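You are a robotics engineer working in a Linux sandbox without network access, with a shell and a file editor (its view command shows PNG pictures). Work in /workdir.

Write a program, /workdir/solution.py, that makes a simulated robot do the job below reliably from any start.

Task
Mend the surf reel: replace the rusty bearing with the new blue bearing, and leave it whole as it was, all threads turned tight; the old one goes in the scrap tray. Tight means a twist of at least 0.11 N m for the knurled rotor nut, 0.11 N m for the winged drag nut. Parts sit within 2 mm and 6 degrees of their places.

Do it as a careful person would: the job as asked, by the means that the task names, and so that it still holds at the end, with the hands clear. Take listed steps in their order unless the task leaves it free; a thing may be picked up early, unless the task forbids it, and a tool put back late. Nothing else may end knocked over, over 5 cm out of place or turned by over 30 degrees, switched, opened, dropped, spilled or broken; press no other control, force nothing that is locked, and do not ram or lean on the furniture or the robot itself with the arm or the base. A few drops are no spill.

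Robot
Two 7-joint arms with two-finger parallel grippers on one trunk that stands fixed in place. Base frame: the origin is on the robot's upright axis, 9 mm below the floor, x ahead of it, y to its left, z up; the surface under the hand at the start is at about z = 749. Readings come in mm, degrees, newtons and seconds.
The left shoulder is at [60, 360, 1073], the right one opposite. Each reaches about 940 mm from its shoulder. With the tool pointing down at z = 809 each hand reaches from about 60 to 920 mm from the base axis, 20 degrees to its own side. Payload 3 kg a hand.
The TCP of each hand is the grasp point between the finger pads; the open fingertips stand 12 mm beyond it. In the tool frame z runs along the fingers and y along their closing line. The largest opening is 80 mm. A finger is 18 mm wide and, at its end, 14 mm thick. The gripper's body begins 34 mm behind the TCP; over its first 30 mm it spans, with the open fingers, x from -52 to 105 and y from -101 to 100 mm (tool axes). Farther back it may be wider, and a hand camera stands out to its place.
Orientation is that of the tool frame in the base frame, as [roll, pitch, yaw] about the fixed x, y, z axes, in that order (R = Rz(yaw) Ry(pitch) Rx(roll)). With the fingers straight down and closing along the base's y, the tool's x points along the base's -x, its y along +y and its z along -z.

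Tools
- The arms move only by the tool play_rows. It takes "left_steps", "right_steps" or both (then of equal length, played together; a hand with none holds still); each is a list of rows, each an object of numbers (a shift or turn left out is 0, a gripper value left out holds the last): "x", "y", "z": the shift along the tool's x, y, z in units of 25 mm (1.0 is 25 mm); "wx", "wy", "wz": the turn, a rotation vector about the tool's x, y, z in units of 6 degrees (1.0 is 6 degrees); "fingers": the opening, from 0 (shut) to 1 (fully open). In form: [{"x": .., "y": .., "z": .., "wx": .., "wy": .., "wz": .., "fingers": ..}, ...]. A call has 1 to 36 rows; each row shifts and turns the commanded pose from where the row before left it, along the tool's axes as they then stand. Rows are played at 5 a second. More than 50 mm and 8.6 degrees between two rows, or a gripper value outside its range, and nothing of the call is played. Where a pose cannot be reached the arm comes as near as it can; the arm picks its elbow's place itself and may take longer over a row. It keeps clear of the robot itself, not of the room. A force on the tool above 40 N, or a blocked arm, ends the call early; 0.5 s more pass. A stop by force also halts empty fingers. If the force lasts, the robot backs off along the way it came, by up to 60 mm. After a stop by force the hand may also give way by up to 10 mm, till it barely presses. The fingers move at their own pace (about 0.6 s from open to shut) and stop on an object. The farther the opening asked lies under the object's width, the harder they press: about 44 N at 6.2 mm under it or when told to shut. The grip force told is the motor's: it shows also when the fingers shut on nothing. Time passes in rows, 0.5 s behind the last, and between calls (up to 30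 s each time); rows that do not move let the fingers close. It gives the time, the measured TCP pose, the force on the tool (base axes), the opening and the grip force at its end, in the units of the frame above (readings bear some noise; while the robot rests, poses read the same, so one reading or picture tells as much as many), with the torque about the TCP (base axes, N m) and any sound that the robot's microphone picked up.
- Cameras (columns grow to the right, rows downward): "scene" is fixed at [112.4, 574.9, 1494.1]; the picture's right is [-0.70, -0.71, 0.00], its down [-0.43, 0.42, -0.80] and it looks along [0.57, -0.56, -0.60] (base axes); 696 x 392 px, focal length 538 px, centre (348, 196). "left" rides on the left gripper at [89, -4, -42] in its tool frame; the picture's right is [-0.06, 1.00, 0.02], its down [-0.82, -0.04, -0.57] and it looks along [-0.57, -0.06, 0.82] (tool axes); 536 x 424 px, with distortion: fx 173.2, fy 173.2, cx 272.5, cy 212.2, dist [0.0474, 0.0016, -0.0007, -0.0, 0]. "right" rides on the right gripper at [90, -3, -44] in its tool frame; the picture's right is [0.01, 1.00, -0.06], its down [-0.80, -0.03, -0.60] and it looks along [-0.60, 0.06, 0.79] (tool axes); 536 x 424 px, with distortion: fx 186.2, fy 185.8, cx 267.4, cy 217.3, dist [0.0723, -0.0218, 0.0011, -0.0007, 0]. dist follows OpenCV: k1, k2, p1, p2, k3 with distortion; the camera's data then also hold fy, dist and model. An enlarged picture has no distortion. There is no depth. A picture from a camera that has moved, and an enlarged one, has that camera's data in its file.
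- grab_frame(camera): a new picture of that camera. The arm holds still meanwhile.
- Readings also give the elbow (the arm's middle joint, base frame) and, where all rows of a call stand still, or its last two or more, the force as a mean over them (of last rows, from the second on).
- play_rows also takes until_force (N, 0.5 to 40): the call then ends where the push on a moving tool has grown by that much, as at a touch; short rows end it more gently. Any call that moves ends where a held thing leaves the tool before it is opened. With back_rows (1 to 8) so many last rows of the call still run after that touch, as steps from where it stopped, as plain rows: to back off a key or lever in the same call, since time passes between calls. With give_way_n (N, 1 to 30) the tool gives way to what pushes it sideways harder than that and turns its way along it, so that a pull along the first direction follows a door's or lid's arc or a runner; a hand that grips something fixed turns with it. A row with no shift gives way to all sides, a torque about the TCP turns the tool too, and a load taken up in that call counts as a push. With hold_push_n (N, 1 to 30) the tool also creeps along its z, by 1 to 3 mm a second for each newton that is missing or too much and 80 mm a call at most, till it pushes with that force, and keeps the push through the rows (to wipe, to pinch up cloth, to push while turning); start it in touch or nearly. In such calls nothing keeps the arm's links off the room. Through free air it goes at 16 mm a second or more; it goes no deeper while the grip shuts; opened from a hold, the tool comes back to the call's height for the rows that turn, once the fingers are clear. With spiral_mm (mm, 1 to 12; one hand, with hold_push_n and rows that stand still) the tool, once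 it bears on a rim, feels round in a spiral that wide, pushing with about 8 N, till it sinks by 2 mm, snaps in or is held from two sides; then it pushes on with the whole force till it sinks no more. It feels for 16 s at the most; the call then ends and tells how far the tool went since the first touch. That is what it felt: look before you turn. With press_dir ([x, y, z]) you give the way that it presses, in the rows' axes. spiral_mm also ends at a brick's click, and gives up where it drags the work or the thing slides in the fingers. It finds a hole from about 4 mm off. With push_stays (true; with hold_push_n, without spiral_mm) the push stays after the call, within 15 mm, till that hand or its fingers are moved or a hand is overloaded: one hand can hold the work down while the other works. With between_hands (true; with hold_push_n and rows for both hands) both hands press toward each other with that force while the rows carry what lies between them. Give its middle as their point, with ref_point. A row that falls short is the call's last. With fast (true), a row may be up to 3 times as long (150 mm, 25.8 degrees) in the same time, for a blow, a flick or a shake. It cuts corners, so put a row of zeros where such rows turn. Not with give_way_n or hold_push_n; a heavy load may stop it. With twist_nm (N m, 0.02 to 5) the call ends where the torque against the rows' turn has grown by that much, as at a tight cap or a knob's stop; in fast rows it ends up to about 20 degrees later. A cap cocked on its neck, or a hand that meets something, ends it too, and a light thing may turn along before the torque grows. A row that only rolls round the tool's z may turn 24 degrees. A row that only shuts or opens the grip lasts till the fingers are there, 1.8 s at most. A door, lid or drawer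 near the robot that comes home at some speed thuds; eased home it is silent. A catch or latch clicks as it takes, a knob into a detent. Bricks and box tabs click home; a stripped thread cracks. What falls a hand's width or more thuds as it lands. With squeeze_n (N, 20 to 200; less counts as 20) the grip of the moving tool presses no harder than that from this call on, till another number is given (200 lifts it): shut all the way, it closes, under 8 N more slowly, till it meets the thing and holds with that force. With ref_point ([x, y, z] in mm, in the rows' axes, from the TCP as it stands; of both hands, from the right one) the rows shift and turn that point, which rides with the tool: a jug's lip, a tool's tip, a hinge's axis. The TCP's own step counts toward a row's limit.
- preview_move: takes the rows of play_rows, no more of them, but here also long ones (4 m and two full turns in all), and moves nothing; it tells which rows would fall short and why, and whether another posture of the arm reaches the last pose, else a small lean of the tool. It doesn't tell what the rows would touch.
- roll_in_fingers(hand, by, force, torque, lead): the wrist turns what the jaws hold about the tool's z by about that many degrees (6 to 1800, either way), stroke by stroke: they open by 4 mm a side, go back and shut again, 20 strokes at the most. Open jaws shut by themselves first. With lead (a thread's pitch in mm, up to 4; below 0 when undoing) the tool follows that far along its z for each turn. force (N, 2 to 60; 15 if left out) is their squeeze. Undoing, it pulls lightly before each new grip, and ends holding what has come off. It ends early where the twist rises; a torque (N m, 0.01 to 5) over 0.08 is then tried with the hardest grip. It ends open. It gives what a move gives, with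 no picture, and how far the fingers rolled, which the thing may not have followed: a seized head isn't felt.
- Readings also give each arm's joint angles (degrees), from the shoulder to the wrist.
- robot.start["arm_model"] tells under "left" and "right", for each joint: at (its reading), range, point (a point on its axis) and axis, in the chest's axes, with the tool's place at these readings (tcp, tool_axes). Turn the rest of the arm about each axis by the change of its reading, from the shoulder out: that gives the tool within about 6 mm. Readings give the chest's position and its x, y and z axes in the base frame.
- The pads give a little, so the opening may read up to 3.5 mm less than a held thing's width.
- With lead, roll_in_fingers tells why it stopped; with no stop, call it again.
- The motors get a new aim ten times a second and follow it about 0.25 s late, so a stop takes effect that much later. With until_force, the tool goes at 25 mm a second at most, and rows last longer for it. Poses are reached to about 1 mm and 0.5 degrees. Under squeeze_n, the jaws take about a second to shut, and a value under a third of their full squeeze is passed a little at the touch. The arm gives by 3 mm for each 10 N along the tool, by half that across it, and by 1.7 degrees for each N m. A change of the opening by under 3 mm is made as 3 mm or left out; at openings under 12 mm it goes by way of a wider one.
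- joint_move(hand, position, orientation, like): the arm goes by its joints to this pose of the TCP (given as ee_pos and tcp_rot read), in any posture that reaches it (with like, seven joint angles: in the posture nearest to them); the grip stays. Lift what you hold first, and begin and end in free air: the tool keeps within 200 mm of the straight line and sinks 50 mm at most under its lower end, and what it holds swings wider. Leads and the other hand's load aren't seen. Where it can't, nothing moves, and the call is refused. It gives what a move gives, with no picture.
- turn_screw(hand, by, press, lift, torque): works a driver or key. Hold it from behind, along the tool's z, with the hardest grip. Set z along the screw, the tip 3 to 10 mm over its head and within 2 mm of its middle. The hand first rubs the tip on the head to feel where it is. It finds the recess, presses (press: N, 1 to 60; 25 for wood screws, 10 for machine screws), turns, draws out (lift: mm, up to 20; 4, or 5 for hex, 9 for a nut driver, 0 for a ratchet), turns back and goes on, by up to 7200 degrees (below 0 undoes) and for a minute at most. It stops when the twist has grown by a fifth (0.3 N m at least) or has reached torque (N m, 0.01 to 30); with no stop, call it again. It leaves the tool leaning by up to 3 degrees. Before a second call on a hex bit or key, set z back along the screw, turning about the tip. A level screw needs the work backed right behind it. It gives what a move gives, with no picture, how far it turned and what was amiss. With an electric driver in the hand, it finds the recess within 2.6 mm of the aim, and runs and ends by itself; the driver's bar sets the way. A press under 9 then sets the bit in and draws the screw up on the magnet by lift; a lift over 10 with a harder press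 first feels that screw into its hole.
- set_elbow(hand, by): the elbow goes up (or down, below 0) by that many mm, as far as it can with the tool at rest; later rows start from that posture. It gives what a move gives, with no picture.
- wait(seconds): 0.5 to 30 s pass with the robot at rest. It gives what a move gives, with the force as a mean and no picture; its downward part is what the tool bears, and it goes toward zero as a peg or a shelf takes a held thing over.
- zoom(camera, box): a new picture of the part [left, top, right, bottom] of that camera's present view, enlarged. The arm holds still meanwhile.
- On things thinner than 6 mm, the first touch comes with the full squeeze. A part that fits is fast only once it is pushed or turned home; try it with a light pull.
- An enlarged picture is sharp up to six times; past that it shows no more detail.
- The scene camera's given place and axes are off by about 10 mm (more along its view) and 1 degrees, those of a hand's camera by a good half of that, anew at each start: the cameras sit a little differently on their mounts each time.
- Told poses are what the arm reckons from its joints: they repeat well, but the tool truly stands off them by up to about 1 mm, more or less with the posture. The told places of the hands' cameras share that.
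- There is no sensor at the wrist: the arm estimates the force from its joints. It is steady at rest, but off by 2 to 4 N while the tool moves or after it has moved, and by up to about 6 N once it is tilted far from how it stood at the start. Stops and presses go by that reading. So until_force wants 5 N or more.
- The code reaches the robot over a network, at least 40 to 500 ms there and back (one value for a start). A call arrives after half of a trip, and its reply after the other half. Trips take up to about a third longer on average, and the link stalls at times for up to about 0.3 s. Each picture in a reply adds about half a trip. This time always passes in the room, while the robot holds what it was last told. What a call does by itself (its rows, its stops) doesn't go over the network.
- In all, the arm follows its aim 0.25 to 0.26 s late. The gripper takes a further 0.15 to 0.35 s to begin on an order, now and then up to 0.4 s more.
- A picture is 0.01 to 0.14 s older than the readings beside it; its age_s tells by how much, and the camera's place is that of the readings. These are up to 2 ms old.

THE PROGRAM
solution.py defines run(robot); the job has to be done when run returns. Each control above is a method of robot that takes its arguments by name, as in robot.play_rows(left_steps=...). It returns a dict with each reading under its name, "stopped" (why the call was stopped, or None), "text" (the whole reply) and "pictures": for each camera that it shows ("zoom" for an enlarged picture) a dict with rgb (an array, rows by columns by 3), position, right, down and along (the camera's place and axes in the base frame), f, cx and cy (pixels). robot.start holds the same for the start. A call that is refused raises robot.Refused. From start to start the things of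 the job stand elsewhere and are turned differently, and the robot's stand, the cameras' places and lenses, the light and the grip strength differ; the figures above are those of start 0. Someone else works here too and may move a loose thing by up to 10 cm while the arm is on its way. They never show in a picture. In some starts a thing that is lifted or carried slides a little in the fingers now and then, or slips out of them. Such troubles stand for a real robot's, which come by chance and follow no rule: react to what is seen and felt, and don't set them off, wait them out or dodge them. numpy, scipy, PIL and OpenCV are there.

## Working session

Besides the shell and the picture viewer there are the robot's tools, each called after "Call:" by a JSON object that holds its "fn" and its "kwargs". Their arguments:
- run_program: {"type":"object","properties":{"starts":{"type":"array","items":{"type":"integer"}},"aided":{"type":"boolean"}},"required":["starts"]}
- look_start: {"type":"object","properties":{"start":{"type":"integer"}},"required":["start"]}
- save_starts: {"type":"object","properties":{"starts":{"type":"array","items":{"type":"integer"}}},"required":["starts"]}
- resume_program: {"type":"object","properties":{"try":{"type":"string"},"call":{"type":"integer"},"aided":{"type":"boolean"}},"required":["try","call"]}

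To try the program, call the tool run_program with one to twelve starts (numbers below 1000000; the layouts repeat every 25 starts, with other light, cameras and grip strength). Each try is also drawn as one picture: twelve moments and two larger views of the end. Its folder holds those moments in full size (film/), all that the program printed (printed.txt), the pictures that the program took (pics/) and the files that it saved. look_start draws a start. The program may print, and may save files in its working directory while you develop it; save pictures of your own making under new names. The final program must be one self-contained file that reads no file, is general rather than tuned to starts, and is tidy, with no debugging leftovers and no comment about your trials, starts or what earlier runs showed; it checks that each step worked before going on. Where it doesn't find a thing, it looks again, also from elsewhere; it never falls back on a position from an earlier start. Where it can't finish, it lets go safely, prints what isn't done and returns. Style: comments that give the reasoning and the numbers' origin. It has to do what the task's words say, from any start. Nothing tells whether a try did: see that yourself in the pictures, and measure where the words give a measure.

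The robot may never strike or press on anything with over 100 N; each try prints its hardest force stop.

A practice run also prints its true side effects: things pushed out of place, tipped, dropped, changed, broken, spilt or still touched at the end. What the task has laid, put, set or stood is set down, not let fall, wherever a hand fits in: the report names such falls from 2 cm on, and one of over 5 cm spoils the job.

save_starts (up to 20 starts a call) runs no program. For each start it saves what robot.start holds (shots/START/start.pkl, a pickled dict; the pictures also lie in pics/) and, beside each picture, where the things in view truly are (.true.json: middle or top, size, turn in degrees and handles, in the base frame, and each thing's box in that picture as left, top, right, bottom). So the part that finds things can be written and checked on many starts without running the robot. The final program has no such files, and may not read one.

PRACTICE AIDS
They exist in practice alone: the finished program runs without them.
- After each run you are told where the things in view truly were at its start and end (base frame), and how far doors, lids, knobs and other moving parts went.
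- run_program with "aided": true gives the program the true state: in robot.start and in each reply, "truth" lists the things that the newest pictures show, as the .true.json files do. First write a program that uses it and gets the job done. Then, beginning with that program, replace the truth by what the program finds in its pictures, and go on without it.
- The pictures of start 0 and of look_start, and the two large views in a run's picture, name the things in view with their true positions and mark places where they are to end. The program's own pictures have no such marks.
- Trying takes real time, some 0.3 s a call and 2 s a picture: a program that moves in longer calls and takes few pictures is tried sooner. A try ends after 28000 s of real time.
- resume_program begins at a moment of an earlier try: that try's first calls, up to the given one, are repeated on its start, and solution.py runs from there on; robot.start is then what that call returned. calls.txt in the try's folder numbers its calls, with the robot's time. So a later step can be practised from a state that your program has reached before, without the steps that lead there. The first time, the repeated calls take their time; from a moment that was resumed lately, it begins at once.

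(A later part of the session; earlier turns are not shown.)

```bash
cd /workdir; cat dev/h_job.py | head -420
```

```text
class Repair:
    """The steps on the reel, as its leaflet shows them."""

    def __init__(self, robot):
        self.robot = robot
        self.hands = [Hand(robot, "left"), Hand(robot, "right")]
        self.drag_nut = Part("drag nut", 156.7, Grip((0, 0, 25.5), 6.2, 30), (2.3, 32.3, 0), Shape(
            (black, 4, 16.7, 0, 4.6), (black, 0, 15.5, 4.6, 18.8, -3.5, 3.5),
            lies=((0, 90), (133, 0), (94, 90), UPSIDE_DOWN)))
        self.spool = Part("spool", 107.8, Grip((0, 0, 51), 54, 70), (20, 55.5, 0), Shape(
            (orange, 25.5, 27.5, 0, 27), (orange, 3.5, 25.5, 24, 27), (teal, 3.5, 24, 27, 45.3),
            (pale, 3.5, 27, 45.3, 49), lies=(UPRIGHT, (93, 0), UPSIDE_DOWN)))
        self.shim = Part("shim", 127, Grip((0, 0, 12.7), 20.5, 30), (2.5, 20.5, 0), Shape((red, 3.5, 10.5, 0, 5)))
        self.gear = Part("clicker gear", 121, Grip((0, 0, 12.8), 14.2, 24), (3, 14.5, 0), Shape(
            (pale, 3.4, 7.4, 0, 6), ribs=18))
        self.rotor_nut = Part("rotor nut", 106, Grip((0, 0, 21), 19.1, 27), (8, 19.8, 0), Shape(
            (brass, 5.5, 7.5, 0, 4), (brass, 5.5, 10.2, 4, 13), ribs=20, lies=(UPRIGHT, ON_EDGE, UPSIDE_DOWN)))
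        self.rotor = Part("rotor", 84, Grip((0, ROTOR_ARM, 59), 7, 16), (45, 9, ROTOR_ARM), Shape(
            (black, 17, 23, 0, 17), (black, 5.5, 23, 17, 22), (black, 23, 33.5, 4, 10, -5, 5),
            (black, 33, 37, 10, 56, -5, 5), (pale, 37.7, 38.7, 53, 56, 0, 40),
            lies=(UPRIGHT, (73, 0), (73, 35), (73, -35), (90, 152), (90, -152), (117, 180))))
        self.retainer = Part("retainer", 91, Grip((-7.7, 0, 14.5), 32.3, 43, -35), (5, 32, 0), Shape(
            (pale, 11.5, 15.9, 0, 10), (pale, 6, 11.5, 8, 10), lies=(UPRIGHT, ON_EDGE, UPSIDE_DOWN)))
        self.old = Part("rusty bearing", 88, Grip((0, 0, 15), 20.7, 32), (5.5, 21, 0), Shape((rusty, 5.3, 10.5, 0, 11)))
        self.new = replace(self.old, name="blue bearing", shape=Shape(
            (pale, 5.5, 6.6, 0, 11), (blue, 6.6, 9.1, 0, 11), (pale, 9.1, 10.6, 0, 11)))
        self.hand = self.bench = self.axis = None
        self.slack = None
        self.nut_turns = THREAD + 0.3

    def on_axis(self, height):
        return self.axis + height * UP

    @property
    def level(self):
        """Height of the hand's point above the table."""
        return self.hand.place[2] - self.axis[2]

    @property
    def between_arms(self):
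        """The yaw at which the fingers pass between the rotor's arms."""
        return self.bench.facing - 90 * self.hand.sign

    def by_arm(self, side):
        """The grip on the rotor's arm to the hand's left (+1) or right (-1)."""
        return replace(self.rotor.grip, foot=(0, -side * ROTOR_ARM, self.rotor.grip.foot[2]))

    def approach(self, height, yaw, lean, point, opening):
        if not self.bench.travel(self.on_axis(height), yaw, lean, point, opening):
            raise Stuck("the fingers don't get to the reel")
        self.hand.settle(self.on_axis(height))

    # ----- Finding things -----

    def reel_guesses(self):
        """Likely places by the first pictures; after those, by each hand's camera from over its side of the table."""
        pictures = self.robot.start["pictures"]
        yield from reel_candidates([View(picture) for picture in pictures.values()])
        for hand, aside in product(tuple(self.hands), (0, 250)):
            self.lead_with(hand)
            hand.move(np.array([480.0, hand.sign * aside, 1150.0]), 0.0, 0.0)
            yield from reel_candidates([hand.picture(), View(pictures["scene"])])

    def lead_with(self, hand):
        self.hand, hand.point = hand, TCP
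        self.hands.sort(key=lambda each: each is not hand)
        self.hands[1].stand_aside()

    def find_reel(self):
        for foot in self.reel_guesses():
            self.lead_with(min(self.hands, key=lambda hand: np.linalg.norm(foot - hand.shoulder)))
            seen = self.measure_reel(foot + FLANGE_RIM * UP)
            if seen:
                self.axis, self.slack, facing = seen
                self.rotor.grip = self.by_arm(self.hand.sign)
                self.bench = Bench(self.hands, self.axis, facing, [
                    self.drag_nut, self.spool, self.shim, self.gear, self.rotor_nut, self.rotor, self.retainer,
                    self.old, self.new])
                return self.bench.use(self.hand)
        raise Stuck("the reel wasn't found")

    def measure_reel(self, guess):
        """The reel's foot, the turns that its drag nut is short of tight, and the rotor's direction;
        None if it isn't at the guess."""
        hand = self.hand
        views = []
        for point, height, yaw, lean in (
                (TCP, 135, 0, 0), (TCP, 135, -90 * hand.sign, 0), (CAMERA, 160, hand.side_yaw(guess), -35),
                (TCP, 135, -180 * hand.sign, 0), (CAMERA, 150, -180 * hand.sign, 0),
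                (CAMERA, 260, -180 * hand.sign, 0)):
            hand.point = point
            hand.move(guess + height * UP, yaw, lean)
            views.append(hand.close_up(guess, 50 if views else 70))
            seen, match = spot_flange(views[-1], guess, 35)
            if match < 0.5:
                return None
            if len(views) == 1:
                guess = seen
        fix, flange, nut, misfit = calibrate(views, guess)
        if misfit > 0.3:
            return None
        hand.fix = fix
        foot = at_height(nut, flange[2] - FLANGE_RIM)
        slack = float(np.clip(nut[2] - flange[2] - 4.9, 0, THREAD))  # the rims are 4.9 mm apart when tight
        return foot, slack, wrapped(rotor_angle(views, foot + self.rotor.seat * UP))

    def feel_shaft(self):
        """The camera places the reel to a millimetre or so, touch does better: the shut fingers
        rest on the bared shaft, then they pinch it from two sides, which draws the hand onto it."""
        hand, top = self.hand, self.on_axis(SHAFT_TOP)
        self.approach(SHAFT_TOP + 4, self.bench.facing, 0, TIPS, 0)
        if not hand.press(9, top[2] - 4):
            raise Stuck("the shaft isn't where the reel was seen")
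        self.axis[2] = hand.place[2] - SHAFT_TOP
        hand.move(top + 3 * UP)
        hand.open(16)
        for yaw in (self.bench.facing, self.between_arms):
            hand.move(self.on_axis(SHAFT_TOP - 12), yaw)
            if hand.grip(6):
                closing = heading(yaw + 90)
                self.axis += closing * (closing @ (hand.place - self.axis))
            hand.open(16)

    def find_things(self):
        self.bench.locate_tray()
        self.bench.locate(self.new)

    def yaw_on_reel(self, part):
        if part.grip.lean:
            return self.hand.side_yaw(self.axis)
        if part is self.drag_nut:
            return self.hand.yaws(-180, 0)[1]
        if part is self.rotor_nut:
            return self.between_arms + 45
        if part in (self.shim, self.gear):
            return self.between_arms
        if part is self.rotor and abs(wrapped(self.hand.yaw - part.angle)) > 90:
            return self.bench.facing - 180 * self.hand.sign
        return self.bench.facing

    # ----- The rotor and its nut -----

    def square_rotor(self, within=2):
        """The rotor spins freely and the fingers brush it; turn it back to how it stood. Gives its direction."""
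        hand, facing = self.hand, self.bench.facing
        foot = self.on_axis(self.rotor.seat)
        for _ in range(TRIES + 3):
            error = wrapped(rotor_angle(self.bench.look_round(self.on_axis(140), 48), foot) - facing)
            if abs(error) < within:
                return facing + error
            turn = float(np.clip(-error, -60, 60))
            halfway = facing + wrapped(error + turn / 2 + 30 * hand.sign, 180) - 30 * hand.sign
            nearer = np.sign(heading(halfway + 90) @ (hand.shoulder - foot))
            if self.bench.pick(self.rotor, foot, halfway - turn / 2, self.by_arm(nearer), 20):
                with suppress(Slipped):
                    hand.move(hand.aim, halfway + turn / 2, turn=4)
                hand.open(self.rotor.grip.opening)
        raise Stuck("the rotor can't be turned back")

    def reach_nut(self, yaw, lean, height):
        """Straddle the rotor nut. The point 5 mm off the fingertips' middle puts their lower corner beside it."""
        self.approach(145, yaw, lean, (5, 0, 12), 25)  # from 5 mm over the rotor's arms
        if not self.hand.feel(self.on_axis(height + 2.5)):
            raise Stuck("the fingers don't get down to the rotor nut")

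    def nut_stroke(self, start, end, lean, height, **options):
        """Swing back 2.5 mm higher, grip the rotor nut, turn it and let go; False if the robot cut the turn short."""
        hand, width = self.hand, self.rotor_nut.grip.width
        grip, clear = self.on_axis(height), self.on_axis(height + 2.5)
        for _ in range(TRIES):
            hand.follow([(clear, hand.yaw, lean)] + [(place, start, lean) for place in np.linspace(clear, grip, 4)])
            whole = hand.grip(width) and hand.move(grip, end, lean, **options)
            held = hand.holds(width)
            hand.open(25)
            if held:
                return whole
        raise Stuck("the rotor nut can't be gripped")

    def spin_nut(self, turns):
        """Run the loose rotor nut along its thread, up for positive turns. Upright fingers end 46 mm under
        the shaft's top, where the palm meets it, which is just short of the seated nut. Leaning by 25 degrees
        they get 3 mm down its side, and the rotor's arms leave them a quarter turn."""
        hand, lean, height = self.hand, 25, ROTOR_NUT_TOP - 3
        yaws = [yaw for yaw in self.between_arms + np.sign(turns) * np.arange(-44, 45, 2)
                if hand.reaches(self.on_axis(height + 14), attitude(yaw, lean))]
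        if len(yaws) < 2:
            raise Stuck("the rotor nut is out of reach")
        self.reach_nut(self.between_arms, lean, height)
        for _ in range(math.ceil(360 * turns / (yaws[-1] - yaws[0]))):
            self.nut_stroke(yaws[0], yaws[-1], lean, height)
        hand.follow([(self.on_axis(height + 2.5), yaw, lean) for yaw in (hand.yaw, self.between_arms)])

    def wrench_nut(self, strokes):
        """Loosen or tighten the rotor nut by strokes (from, to, limit on the twist); gives how many met their
        limit. On 3 mm of knurl the pads may slip at about the twist asked. From the front, leaning by 50 degrees,
        they bear on all of it, and the camera still passes 10 mm over the tallest part on the table."""
        middle, lean, height = self.square_rotor(within=15), 50, ROTOR_NUT_TOP - 7
        self.reach_nut(middle, lean, height)
        return sum(not self.nut_stroke(middle + start, middle + end, lean, height, turn=abs(end - start) / 6,
                                       twist_nm=limit) for start, end, limit in strokes)

    # ----- Taking apart -----

    def take_off(self, part, loosen=None):
        """Take the part off the reel and stand it on the table. `loosen` frees and grips one that can't just be
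        picked up. If it slips near the shaft it may have slid back down, so the fingers try there again."""
        hand, slipped = self.hand, False
        self.bench.survey()
        for _ in range(TRIES):
            try:
                if loosen() if loosen else self.bench.pick(part, self.on_axis(part.seat), self.yaw_on_reel(part)):
                    if self.lift_off(part):
                        return self.bench.set_down(part, hand)
                fallen = slipped and not hand.load
            except Slipped:  # the hand takes up to 100 mm to stop
                slipped, fallen = True, math.dist(hand.place[:2], self.axis[:2]) > 100
            except Stuck:
                if hand.load or not slipped:
                    raise
                fallen = True
            hand.open(part.grip.opening)
            if fallen:
                return self.bench.locate(part)
        raise Stuck(f"the {part.name} won't come off")

    def lift_off(self, part):
        """Draw the gripped part up off the shaft. Where it binds, a twist frees it; pushing it back would wedge it."""
        hand = self.hand
        self.bench.held, hand.load = part, part.grip
        above, yaw, lean = at_height(hand.place, self.axis[2] + SHAFT_TOP + 6), hand.yaw, hand.lean
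        for twist in (10, -10) * 3:
            if hand.move(above, yaw, lean, step=5, until_force=12):
                return True
            hand.move(at_height(above, hand.place[2] + 2), yaw + twist, lean, turn=4)
        hand.move(hand.place)  # stop pulling
        return False

    def regrip_wing(self, yaw, turns, squeeze):
        """Let go of the drag nut, which is so many turns from tight, swing back to the yaw and grip it anew."""
        hand, nut = self.hand, self.drag_nut
        hand.open(42)  # the wing is 31 mm long
        hand.roll(yaw - hand.yaw)
        hand.point = np.array(nut.grip.foot)
        for higher in (0, 1, 2):  # should the fingertips catch the round hub, which ends just under them
            foot = self.on_axis(nut.seat + np.clip(turns, 0, THREAD) + higher)
            hand.move(foot)
            hand.settle(foot, 0.7)
            if hand.grip(nut.grip.width, squeeze):
                return True
            hand.open(nut.grip.opening)
        return False

    def undo_drag_nut(self):
        """Half a turn at a time, rising with the thread, and 0.4 turn past its end for the error in `slack`."""
        hand, nut = self.hand, self.drag_nut
        low, high = hand.yaws(-180, 0)
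        foot, free = self.on_axis(nut.seat + min(self.slack, THREAD)), THREAD + 0.4
        _, wing, _, _ = nut.shape.spot(self.bench.look_round(foot, 50), foot, 3, nut.shape.lies[:1])
        gripped = self.bench.pick(nut, foot, low + wing % 180, squeeze=25)
        while gripped and self.slack < free:
            stroke = high - hand.yaw
            hand.roll(stroke, np.clip(THREAD - self.slack, 0, stroke / 360))
            self.slack += stroke / 360
            gripped = self.slack >= free or self.regrip_wing(low, self.slack, squeeze=25)
        return gripped and hand.grip(nut.grip.width)

    def undo_rotor_nut(self):
        nut = self.rotor_nut
        self.wrench_nut([(-22, 22, NO_LIMIT)] * 2)
        self.spin_nut(self.nut_turns)
        self.nut_turns = 1.5  # for another go, should it not come off
        return self.bench.pick(nut, self.on_axis(nut.seat + THREAD - 0.6), self.between_arms)

    def ease_rotor(self):
        """Lifted by one arm, the rotor binds on the retainer and takes it along, unless it is twisted meanwhile."""
        yaw, seat = self.square_rotor(within=15), self.rotor.seat
        if not self.bench.pick(self.rotor, self.on_axis(seat), yaw):
            return False
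        self.hand.follow([(self.on_axis(seat + rise), yaw + twist, 0)
                          for rise, twist in ((3, 12), (7, -12), (11, 12), (14, 0))], turn=4)
        return True

    def pull_old_bearing(self):
        hand, old = self.hand, self.old
        yaw = hand.side_yaw(self.axis)
        self.approach(PINION_TOP + 15, yaw, -40, CORNER, 28)
        hand.feel(self.on_axis(NECK_TOP + 3))
        if hand.feel(self.on_axis(NECK_TOP - 5), force=6, step=1) or abs(self.level - NECK_TOP) > 2.5:
            raise Stuck("the fingers don't get down to the rusty bearing")
        bottom = self.level + 0.3
        way = 1
        for rise, pull in ((5, 4.0), (34, 8.0)):
            hand.open(28)
            hand.move(self.on_axis(bottom), yaw - 20 * way, -40)
            hand.settle(self.on_axis(bottom), 0.5)
            if not hand.grip(old.grip.width):
                hand.open(28)
                return self.bench.pick(old, self.on_axis(PINION_TOP), self.bench.facing)
            for _ in range(14):
                hand.move(self.on_axis(self.level + pull), yaw + 20 * way, turn=4)
                way = -way
                if self.level > bottom + rise or not hand.holds(old.grip.width):
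                    break
        return hand.holds(old.grip.width)

    # ----- Putting together -----

    def put_on(self, part, rests_at=None):
        """Fetch the part and lower it down the shaft till it rests; the hand still holds it."""
        hand = self.hand
        rests_at = rests_at or part.seat
        above = self.on_axis(SHAFT_TOP + 3)
        for _ in range(TRIES + 1):
            self.bench.fetch(part, hand)
            yaw = self.yaw_on_reel(part)
            try:
                if self.bench.travel(above, yaw, part.grip.lean):
                    hand.settle(above)
                    if hand.feel(self.on_axis(max(SHAFT_TOP - 6, rests_at - 1.2)), force=6, step=1.5):
                        hand.feel(self.on_axis(rests_at - 1.2))
                if self.level > rests_at + 3:
                    if not self.lift_off(part):
                        raise Stuck(f"the {part.name} is jammed on the shaft")
                    self.bench.set_down(part, hand)
            except Slipped:  # perhaps down the shaft
                hand.open(part.grip.opening)
                self.bench.pick(part, self.on_axis(rests_at), yaw)
            if hand.load:
                part.place = hand.load = None
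                return
        raise Stuck(f"the {part.name} won't go on")

    def refit(self, part):
        self.put_on(part)
        self.hand.open(part.grip.opening)

    def fit_new_bearing(self):
        hand, new = self.hand, self.new
        self.put_on(new, PINION_TOP)
        yaw = hand.yaw
        for twist, depth in ((-30, 4.5), (0, 5), (-30, 5.5), (0, 5.5)):
            hand.move(self.on_axis(PINION_TOP - depth), yaw + twist * hand.sign, 0)
        hand.move(self.on_axis(self.level))
        hand.open(new.grip.opening)
        top = new.seat + new.shape.height
        self.approach(PINION_TOP + 15, hand.side_yaw(self.axis), -40, CORNER, 14)
        if not hand.press(32, self.axis[2] + top - 3) or self.level > top + 1.2:
            raise Stuck("the blue bearing won't go home")
        hand.move((hand.aim + hand.place) / 2)  # ease off by halves: the whole change of force would trip a stop
        hand.move(self.on_axis(top + 4), step=4)
        hand.open(28)

    def fit_rotor_nut(self):
        hand, nut = self.hand, self.rotor_nut
        self.put_on(nut, nut.seat + THREAD + 0.5)
        hand.roll(-90, -0.6)
        hand.open(nut.grip.opening)
        # The torque reading is noisy and drifts with the pose, so the proofs are short and two must stop the hand.
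        # The arm recoils by a degree at each stop; the last strokes therefore go on till the pads slip.
        proofs = [(start, start - 16, 1.1 * TIGHT) for start in (22, 8, -6)]
        for turns in (THREAD + 0.2, 1, 2, 3):  # each stroke loses a degree or two
            self.spin_nut(-turns)
            if self.wrench_nut(2 * proofs + 2 * [(22, -22, NO_LIMIT)]) >= 2:
                return
        raise Stuck("the rotor nut doesn't get tight")

    def fit_drag_nut(self):
        hand, nut = self.hand, self.drag_nut
        self.put_on(nut, nut.seat + THREAD)
        low, high = hand.yaws(-180, 0)
        hand.grip(nut.grip.width, squeeze=20)
        turned = 0.0
        while hand.width < nut.grip.width + 1.8:
            if turned > (THREAD + 2) * 360:
                raise Stuck("the drag nut doesn't get tight")
            if hand.yaw < low + 1 and not self.regrip_wing(high, THREAD - turned / 360, squeeze=20):
                raise Stuck("the drag nut can't be gripped")
            stroke = min(hand.yaw - low, max(15, THREAD * 360 - 15 - turned))
            hand.roll(-stroke, -stroke / 360)
            turned += stroke
        hand.open(44)

    def check_reel(self):
        self.bench.rise()
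        seen = self.measure_reel(self.on_axis(FLANGE_RIM))
        if not seen:
            raise Stuck("the reel doesn't look as it did")
        foot, slack, facing = seen
        if np.linalg.norm(foot - self.axis) > 1.5 or slack > 0.6 or abs(wrapped(facing - self.bench.facing)) > 6:
            raise Stuck("a part doesn't sit as it did")

    def steps(self):
        return [
            ("find the reel", self.find_reel),
            ("find the blue bearing and the scrap tray", self.find_things),
            ("take off the drag nut", lambda: self.take_off(self.drag_nut, self.undo_drag_nut)),
            ("take off the spool", lambda: self.take_off(self.spool)),
            ("feel the shaft", self.feel_shaft),
            ("take off the shim", lambda: self.take_off(self.shim)),
            ("take off the clicker gear", lambda: self.take_off(self.gear)),
            ("take off the rotor nut", lambda: self.take_off(self.rotor_nut, self.undo_rotor_nut)),
            ("take off the rotor", lambda: self.take_off(self.rotor, self.ease_rotor)),
            ("take off the retainer", lambda: self.take_off(self.retainer)),
            ("take off the rusty bearing", lambda: self.take_off(self.old, self.pull_old_bearing)),
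            ("put the rusty bearing in the scrap tray", lambda: self.bench.scrap(self.old)),
            ("fit the blue bearing", self.fit_new_bearing),
            ("refit the retainer", lambda: self.refit(self.retainer)),
            ("refit the rotor", lambda: self.refit(self.rotor)),
            ("refit and tighten the rotor nut", self.fit_rotor_nut),
            ("turn the rotor back", self.square_rotor),
            ("refit the clicker gear", lambda: self.refit(self.gear)),
            ("refit the shim", lambda: self.refit(self.shim)),
            ("refit the spool", lambda: self.refit(self.spool)),
            ("refit and tighten the drag nut", self.fit_drag_nut),
            ("check the reel", self.check_reel),
            ("check the scrap tray", lambda: self.bench.scrap(self.old)),
        ]

    def work(self):
        """Do the steps in their order; gives the names of those that aren't done."""
```

```bash
cd /workdir; tail -n +420 dev/h_job.py; cat dev/y_run.py dev/g_bench.py
```

```text
        """Do the steps in their order; gives the names of those that aren't done."""
        steps = self.steps()
        for n, (name, step) in enumerate(steps):
            try:
                step()
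                self.bench.use(self.hand)
            except (Stuck, self.robot.Refused) as trouble:
                print(f"Couldn't {name}: {trouble}.")
                return [name for name, _ in steps[n:]]
        return []

    def leave(self):
        """Set down what a hand still carries, and take the hands clear."""
        hand = self.bench.hand if self.bench else self.hands[0]
        with suppress(Stuck, Slipped):
            if hand.load and hand.place[2] > self.axis[2] + SHAFT_TOP:
                self.bench.set_down(self.bench.held, hand)
        with suppress(Slipped):
            if hand.load:
                hand.feel(at_height(hand.aim, self.axis[2]))
        hand.open(min(hand.width + 8, 80))
        if self.bench:
            hand.feel(at_height(hand.aim, max(hand.aim[2], self.axis[2] + CRUISE + 40)), force=15, step=5)
        hand.stand_aside()


def run(robot):
    repair = Repair(robot)
    undone = repair.work()
    repair.leave()
    print("Not done: " + "; ".join(undone) + "." if undone else "The reel is mended.")
def hand_hull(opening):
    """Points on the underside of the fingers, palm, side box, camera and wrist, in tool axes."""
    gap = opening / 2
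    slabs = [(-9, 9, gap, gap + 14, 12), (-12, 12, gap, gap + 26, -15), (-34, 34, 0, 101, -34),
             (-52, -34, 0, 45, -40), (34, 105, 0, 26, -36), (-55, 55, 0, 55, -130)]
    return np.array([(x, side * y, z) for x0, x1, y0, y1, z in slabs for side in (1, -1)
                     for x in np.linspace(x0, x1, 2 + int((x1 - x0) / 15))
                     for y in np.linspace(y0, y1, 2 + int((y1 - y0) / 15))])


def clearance(points, posts):
    """The least distance of the points from upright cylinders (x, y, top, radius)."""
    aside = np.linalg.norm(points[:, None, :2] - posts[:, :2], axis=-1) - posts[:, 3]
    return np.maximum(aside, points[:, None, 2] - posts[:, 2]).min()


def busy_cells(view, cells):
    """Where the table isn't bare: any edge in the picture, or no picture."""
    shade = np.log(cv2.GaussianBlur(view.colours(cells), (0, 0), 1.0) + 20)
    edges = np.hypot(*np.gradient(shade, axis=(0, 1))).max(-1)
    return ~(edges < max(0.028, 5 * np.nanpercentile(edges, 25)))


def changed_pixels(before, now):
    """How much each pixel differs between two pictures from one place, soft shadows and a pixel's shift aside."""
    shades = [np.log(cv2.GaussianBlur(view.rgb, (0, 0), 0.7) + 40) for view in (before, now)]
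    old, new = (shade - cv2.GaussianBlur(shade, (0, 0), 2) for shade in shades)
    return abs(new - np.clip(new, cv2.erode(old, None), cv2.dilate(old, None))).mean(-1)


class Bench:
    """The table round the reel: finding things on it, picking them up and setting them down.
    The first of the hands works; the other helps with what lies beyond its reach."""

    def __init__(self, hands, axis, facing, parts):
        self.hands, self.hand = hands, hands[0]
        self.axis, self.facing, self.parts = axis, facing, parts
        self.tray = self.held = None
        self.cells = self.room = self.first_survey = None

    def near_reel(self, behind, left):
        return self.axis + behind * heading(self.facing) + left * heading(self.facing + 90)

    def posts(self, but):
        """Everything known to stand on the table, as cylinders for `clearance`."""
        things = [(self.near_reel(behind, left) + top * UP, radius) for behind, left, top, radius in (
            (0, 0, SHAFT_TOP, 5), (0, 0, NECK_TOP, 25), (55, 0, 80, 25), (97, 0, 112, 22),  # shaft, body, stem, post
            (45, 58, 45, 21), (5, 0, 6, 53), (65, 0, 6, 53))]  # crank, base plate
        for part in self.parts:
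            if part is but:
                continue
            if part.place is None:
                things.append((self.axis + (part.seat + part.shape.height) * UP, part.shape.radius + 2))
            else:
                points = part.placed(part.shape.points) - part.place
                things.append((part.place + points[:, 2].max() * UP, np.hypot(*points.T[:2]).max()))
        if self.tray is not None:
            rim = np.linspace(self.tray, np.roll(self.tray, 1, axis=0), 9).reshape(-1, 3)
            things += [(point + 22 * UP, 6) for point in 0.9 * rim + 0.1 * self.tray.mean(0)]
        return np.array([(*top, radius) for top, radius in things])

    # ----- Moving -----

    def use(self, hand):
        if hand is not self.hand:
            self.rise()
            self.hand.stand_aside()
            self.hand = hand
        if hand.white is None:
            bare = self.near_reel(-200, 40 * hand.sign)
            self.look_down(bare, 260)
            hand.white = np.median(hand.close_up(bare, 90).rgb, (0, 1))

    def hand_for(self, place, rather=None):
        tcp = at_height(place, self.axis[2] + CRUISE + 12)
        able = [hand for hand in (rather or self.hands[0], *self.hands) if hand.reaches(tcp, attitude(0))]
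        return able[0] if able else min(self.hands, key=lambda hand: np.linalg.norm(tcp - hand.shoulder))

    def rise(self):
        hand = self.hand
        hand.move(at_height(hand.aim, max(hand.aim[2], self.axis[2] + CRUISE)))

    def travel(self, goal, yaw, lean=0.0, point=None, opening=None):
        """Up, across above the reel, and down to the goal; False if it doesn't get there."""
        hand = self.hand
        point = hand.point if point is None else np.array(point, float)
        cruise = self.axis[2] + CRUISE
        above = at_height(goal, max(goal[2], cruise)) - attitude(yaw, lean) @ point
        for attempt in range(3):
            if hand.wound_up or attempt == 2:
                hand.unwind(cruise + 70 - (hand.axes @ point)[2])  # on the way the tool may sink by 50 mm
            hand.point = TCP  # a straight line of the TCP stays in reach, one of the point may not
            top = at_height(hand.aim, max(hand.aim[2], cruise - (hand.axes @ point)[2]))
            legs = [(top, hand.yaw, hand.lean)] * 2 if top[2] > hand.aim[2] + 1 else []
            if abs(lean - hand.lean) > 10:  # turning while it leans would take the wrist out of reach
                legs += [(hand.towards(top), hand.yaw, 0), (hand.towards(above), yaw, 0)]
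            arrived = hand.follow(legs + [(above, yaw, lean)])
            hand.point = point
            if arrived and not (hand.wound_up and attempt == 0):
                if opening is not None:
                    hand.open(opening)
                if goal[2] < cruise and not hand.feel(goal, force=12, step=5):
                    return False
                hand.drop_drift()
                return True
        return False

    # ----- Looking -----

    def look_down(self, place, height, yaw=0.0):
        return self.travel(self.hand.towards(place + height * UP), yaw, point=TIPS)

    def look_round(self, target, radius, side=0):
        """Two close views from opposite sides. What is left of the camera's error cancels between them."""
        hand = self.hand
        first, second = sorted(hand.yaws(side - 180, side), key=lambda yaw: abs(yaw - hand.yaw))
        self.look_down(target, max(128, self.axis[2] + CRUISE - target[2]), first)
        view = hand.close_up(target, radius)
        hand.roll(second - hand.yaw)
        return [view, hand.close_up(target, radius)]

    def survey(self):
        """Look over the table from in front of the reel and note how much bare room each spot has."""
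        self.look_down(self.near_reel(-140, 0), 350)
        view = self.hand.picture()
        self.cells = level_grid(self.axis, 400, 2.5)
        bare = ~busy_cells(view, self.cells)
        self.room = 2.5 * cv2.distanceTransform(bare.astype(np.uint8), cv2.DIST_L2, 5)
        self.first_survey = self.first_survey or view
        return view

    def patches(self, near, yaw, count=None):
        """Take the camera over the table patch by patch, the nearest first."""
        places = [self.near_reel(*offset) for offset in product((-240, -90, 60), range(-450, 451, 150))]
        for place in sorted(places, key=lambda place: np.linalg.norm(place - near))[:count]:
            if self.look_down(place, 260, yaw * self.hand.sign):
                yield place

    def likely_places(self, part):
        """Where the part was left; then where the table has changed and no other part accounts for that."""
        if part.place is not None:
            yield part.place
        self.use(self.hands[0])
        view = self.survey()
        change = changed_pixels(self.first_survey, view)
        known = [np.vstack([self.axis + 40 * spokes(12) + height * UP for height in (84, 176)])]  # the reel's head
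        known += [each.placed(each.shape.points) for each in self.parts if each is not part and each.place is not None]
        for points, thickness in product(known, (cv2.FILLED, 7)):
            cv2.drawContours(change, [cv2.convexHull(np.int32(view.project(points)))], 0, 0, thickness)
        cells = level_grid(self.near_reel(-50, 0), 350, 2.5)[32:-32]  # beyond, the robot sees itself
        change = np.nan_to_num(view.colours(cells + part.shape.height / 2 * UP, change))
        change = cv2.GaussianBlur(change, (0, 0), part.shape.radius / 3.5) * math.sqrt(part.shape.radius)
        for _ in range(6):
            if change.max() > 0.07:  # parts give 0.09 to 0.45, what hasn't moved mostly under 0.05
                place = cells[np.unravel_index(change.argmax(), change.shape)]
                change[np.linalg.norm(cells - place, axis=-1) < part.shape.radius + 20] = 0
                yield place

    def likenesses(self, part):
        """Whatever looks like the part: first nearby and lying as it did, then anywhere, from another side."""
        near = self.near_reel(-60, 0) if part.place is None else part.place
        for yaw, count, lies in ((0, 12, None if part is self.held else [part.lie]), (-90, None, None)):
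            for patch in self.patches(near, yaw, count):
                view = self.hand.close_up(patch, 110)
                found = [part.shape.spot([view], patch + 71 * heading(a), 52, lies)[2:] for a in range(45, 360, 90)]
                yield from (guess for (score,), (guess,) in sorted(found, key=lambda each: -each[0][0]) if score > 0.25)

    def sight(self, part, guess):
        """How well a close look at the guess matches the part, and its place, angle and lie by that."""
        guess, shape, posts = at_height(guess, self.axis[2]), part.shape, self.posts(part)

        def unhidden(side):
            eyes = np.outer((1, -1), heading(side * self.hand.sign)) * CAMERA[0] + (CRUISE + 54) * UP
            return min(clearance(guess + np.linspace(0.1 * eyes, eyes, 12).reshape(-1, 3), posts), shape.radius)

        views = self.look_round(guess + shape.height / 2 * UP, shape.radius + 28, max((0, 45, 90), key=unhidden))
        lie, angle, scores, (one, other) = shape.spot(views, guess, 28)
        score, raised = min(scores.mean(), 1.5 * scores.min()), 0.0
        if self.hand.fix.any():  # calibrated views differ only where it lies higher, as on the base plate
            base = views[1].eye - views[0].eye
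            share = (one - other) @ base / (base @ base)
            raised = share * (views[0].eye[2] - guess[2] - shape.height / 2)
            if not -4 < raised < 12 or np.linalg.norm(one - other - share * base) > 4:
                score = 0.0
        return score, (one + other) / 2 + raised * (raised > 2.8) * UP, angle, lie

    def locate(self, part, hand=None):
        """Find the part, wherever it has rolled or been moved to. Another reel lies in pieces
        on this table, so a fair match counts only at a likely place."""
        for guesses, best in ((self.likely_places(part), FAIR), (self.likenesses(part), GOOD)):
            found = None
            for guess in guesses:
                self.use(self.hand_for(guess, hand))
                score, *pose = self.sight(part, guess)
                if score > best:
                    best, found = score, (self.hand, *pose)
                if score > GOOD:
                    break
            if found:
                finder, part.place, part.angle, part.lie = found
                return self.use(finder)
        raise Stuck(f"the {part.name} wasn't found")

    def locate_tray(self):
        if self.sight_tray(spot_tray(self.survey(), self.axis, 450) if self.tray is None else self.tray):
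            return
        for patch in self.patches(self.axis, 0):
            if self.sight_tray(spot_tray(self.hand.picture(), patch, 250)):
                return
        raise Stuck("the scrap tray wasn't found")

    def sight_tray(self, corners):
        if corners is None:
            return False
        self.look_down(corners.mean(0), 220)
        self.tray = spot_tray(self.hand.picture(), corners.mean(0), 200)
        return self.tray is not None

    # ----- Choosing a grip -----

    def usual_grips(self, part):
        low, high = self.hand.yaws(-180, 90)
        if part.grip.lean:
            yaws = self.hand.side_yaw(part.place) + np.array([0, 15, -15, 30, -30])
        else:
            yaws = wrapped(part.angle) + np.arange(-360, 361, 15 if part.shape.round else 180)
            yaws = sorted((yaw for yaw in yaws if low <= yaw <= high), key=abs)
        return [(yaw, part.grip) for yaw in yaws]

    def waist_grips(self, part):
        """Grips for a part that has fallen over or lies hemmed in. The hand is upright, or leans by 24 degrees,
        which is as far as the camera clears the table; tipping back from there stands the part up."""
        hand, shape, tilt = self.hand, part.shape, part.lie[0]
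        height, width, offset = part.waist
        waists = part.placed(np.array([(0, y, height - shape.height / 2) for y in {offset, -offset}]))
        waists = waists[waists[:, 2] > waists[:, 2].max() - 5]
        low, high = hand.yaws(-180, 90)
        for waist, turn, lean in product(waists, range(-360, 361, 180 if offset else 15), (24, 0)):
            yaw = wrapped(part.angle) + turn
            if not low <= yaw <= high or lean and abs(yaw - hand.outward(waist)) > 125:
                continue
            by_waist = tilt % 180 == 0 or turn % 180 == 0
            by_faces = shape.round and turn % 90 == 0
            across = width if by_waist else shape.height if by_faces else 0
            opening = min((across or math.hypot(width, shape.height)) + 11, 80)
            either_way = tilt == 180 or shape.round and UPSIDE_DOWN not in shape.lies
            rights = bool(tilt and lean and by_waist and (either_way or turn % 360 == 180))
            axes = attitude(yaw, lean)
            tcp = waist - 6 * axes[:, 2]  # any deeper and the palm meets the spool
            tcp[2] = max(tcp[2], part.place[2] + 0.8 - (hand_hull(0) @ axes[2]).min())
            liking = 20 * rights - lean / 8 - 15 * (not across)
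            yield liking, yaw, Grip(tuple(axes.T @ (part.place - tcp)), 0, opening, lean, rights)

    def roominess(self, foot, yaw, grip, posts):
        """Merit of a grip by the room that it leaves the hand; far below 0 where the hand would meet something."""
        axes = attitude(yaw, grip.lean)
        tcp = foot - axes @ grip.foot
        if not self.hand.reaches(tcp, axes):
            return -500
        free = clearance(tcp + hand_hull(grip.opening) @ axes.T, posts)
        beside = foot - self.cells[0, 0] + np.outer((1, -1), heading(yaw + 90)) * (grip.opening / 2 + 17)
        i, j = np.clip(np.round(beside[:, :2] / 2.5).astype(int), 0, len(self.room) - 1).T
        return min(15, free, 8 * free - 16) + min(*self.room[i, j], 5) / 2

    def best_grip(self, part, failed):
        """The usual grip if there is room for it, else one that stands the part up, else one that gets it out."""
        posts = self.posts(part)
        usual = [] if part.lie[0] else self.usual_grips(part)
        choices = [(30 - n / 8, *each) for n, each in enumerate(usual)] + list(self.waist_grips(part))

        def merit(choice):
            liking, yaw, grip = choice
            failures = sum(abs(yaw - other) < 25 for other, lean in failed if lean == grip.lean)
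            return liking + self.roominess(part.place, yaw, grip, posts) - 18 * failures

        return max(choices, key=merit)[1:]

    def free_spot(self, part, taker, yaw, lean):
        """The nearest bare spot in front of the reel, with its yaw, where the held part can be left for `taker`."""
        hand = self.hand
        spots, room = self.cells[::4, ::4].reshape(-1, 3), self.room[::4, ::4].ravel()
        ahead = (self.axis - spots) @ heading(self.facing)
        needs = max(part.shape.radius, part.grip.opening / 2 + 14) + 10
        spots = spots[(room > needs) & (ahead > 100) & (ahead < 290)]
        posts, hull = self.posts(part), hand_hull(hand.load.opening)
        cost = np.linalg.norm((spots - self.near_reel(-120, 40 * taker.sign)) * (2, 1, 0), axis=1)  # shun the edge
        for other in self.parts:  # beside a tall part the palm couldn't come down for a flat one
            if other.place is not None and part.shape.height > other.shape.height + 32:
                cost += 4 * np.maximum(130 - np.linalg.norm(spots - other.place, axis=1), 0)
        for spot in spots[np.argsort(cost)]:
            yaw = hand.side_yaw(spot) if lean < -5 else yaw
            axes = attitude(yaw, lean)
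            tcp = spot - axes @ hand.point
            if (hand.reaches(tcp + CRUISE * UP, axes) and hand.reaches(tcp, axes) and self.hand_for(spot, taker) is taker
                    and clearance(spot[None], posts) > needs + 12 and clearance(tcp + hull @ axes.T, posts) > 12):
                return spot, yaw
        raise Stuck(f"there is no room on the table for the {part.name}")

    # ----- Handling -----

    def pick(self, part, foot, yaw, grip=None, squeeze=200):
        """Grip the part whose foot is there; the hand's point is then that foot."""
        hand, grip = self.hand, grip or part.grip
        fingertips = ((hand_hull(0) - grip.foot) @ attitude(0, grip.lean)[2]).min()
        above = foot + UP * (np.ptp(part.shape.points @ turned(0, *part.lie)[2]) + 5 - fingertips)
        if not self.travel(above, yaw, grip.lean, grip.foot, grip.opening):
            return False
        hand.settle(above, 0.6)
        if not hand.feel(foot, force=10) and hand.place[2] > foot[2] + 1.5:
            return False
        hand.settle(foot, 0.6)
        if not hand.grip(grip.width, squeeze) and grip.width or hand.width < 3:
            hand.open(grip.opening)
            return False
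        # The jaws centre it between them; along them it stays where it stood.
        hand.point = np.where((1, 0, 1), hand.axes.T @ (foot - hand.tcp), hand.point)
        self.held, hand.load = part, replace(grip, width=hand.width)
        return True

    def lower(self, part, spot, yaw, lean=0.0):
        """Stand the held part on the spot and let go of it; False, still holding it, if something is in the way."""
        hand = self.hand
        if self.travel(spot + 12 * UP, yaw, lean):
            part.place = spot  # even if it slips now
            hand.feel(spot - UP, force=8, step=2)
        if hand.place[2] > spot[2] + 8:
            return False
        part.place, part.angle, self.held = spot, yaw, None
        hand.open(hand.load.opening)
        return True

    def set_down(self, part, taker, yaw=0.0, lean=None):
        lean = self.hand.lean if lean is None else lean
        for _ in range(TRIES):
            spot, yaw = self.free_spot(part, taker, yaw, lean)
            if self.lower(part, spot, yaw, lean):
                return
            self.room[np.linalg.norm(self.cells - spot, axis=-1) < 80] = 0  # something has been put there
        raise Stuck(f"the {part.name} can't be set down")

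    def stand_up(self, part, taker):
        """Set the part, just gripped by its waist, down in the open and as nearly upright as the table lets the
        hand lean; it tips the rest of the way. From any other grip, only turn it to suit one that rights it."""
        hand, tilt = self.hand, part.lie[0]
        if not hand.load.rights:
            turn = hand.yaw - part.angle if tilt % 180 and not hand.load.lean else 180
            yaw = hand.sign * wrapped(hand.sign * turn - 225)
            return self.set_down(part, taker, np.clip(yaw, *hand.yaws(-180, 90)))
        body = (part.placed(part.shape.points) - hand.tcp) @ hand.axes
        for lean in range(max(24 - tilt, -60), 25):
            up = attitude(0, lean)[2]
            lowest = min((body @ up).min(), (hand_hull(0) @ up).min() - 2)
            if (body @ up).min() - lowest < 8:
                break
        self.rise()
        hand.point = body.mean(0) + up * (lowest - body.mean(0) @ up)
        self.set_down(part, taker, -45 * hand.sign, lean)

    def fetch(self, part, taker):
        """Get the part into the taker's usual grip; if it lies too far off, the other hand brings it nearer."""
        failed = []
        for _ in range(3 * TRIES):
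            self.locate(part, taker)
            yaw, grip = self.best_grip(part, failed)
            ready = grip is part.grip and self.hand is taker
            if not ready:
                self.survey()
            with suppress(Slipped):
                if not (self.pick(part, part.place, yaw, grip) and self.hand.feel(self.hand.aim + 12 * UP, force=12)):
                    self.hand.open(grip.opening)
                    failed.append((yaw, grip.lean))
                    if len(failed) == 2:
                        self.take_stock(part)
                    continue
                if ready:
                    return
                failed = []
                if grip is part.grip:
                    self.set_down(part, taker)
                else:
                    self.stand_up(part, taker)
        raise Stuck(f"the {part.name} can't be picked up")

    def take_stock(self, but):
        """Find everything anew, as something may have been moved into the hand's way."""
        for part in self.parts:
            if part.place is not None and part is not but:
                self.locate(part)
        self.locate_tray()
        self.survey()

    def scrap(self, part):
        for _ in range(TRIES):
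            self.locate(part)
            self.locate_tray()
            if cv2.pointPolygonTest(self.tray[:, :2].astype(np.float32), tuple(part.place[:2]), True) > 3:
                return self.use(self.hands[0])
            floor = self.tray.mean(0) + 4 * UP
            hand = self.hand_for(floor)
            self.fetch(part, hand)
            posts = self.posts(part)
            yaw, _ = max(self.usual_grips(part), key=lambda each: round(self.roominess(floor, *each, posts) / 4))
            with suppress(Slipped):
                if not self.lower(part, floor, yaw):
                    self.set_down(part, hand)
        raise Stuck(f"the {part.name} isn't in the scrap tray")
```

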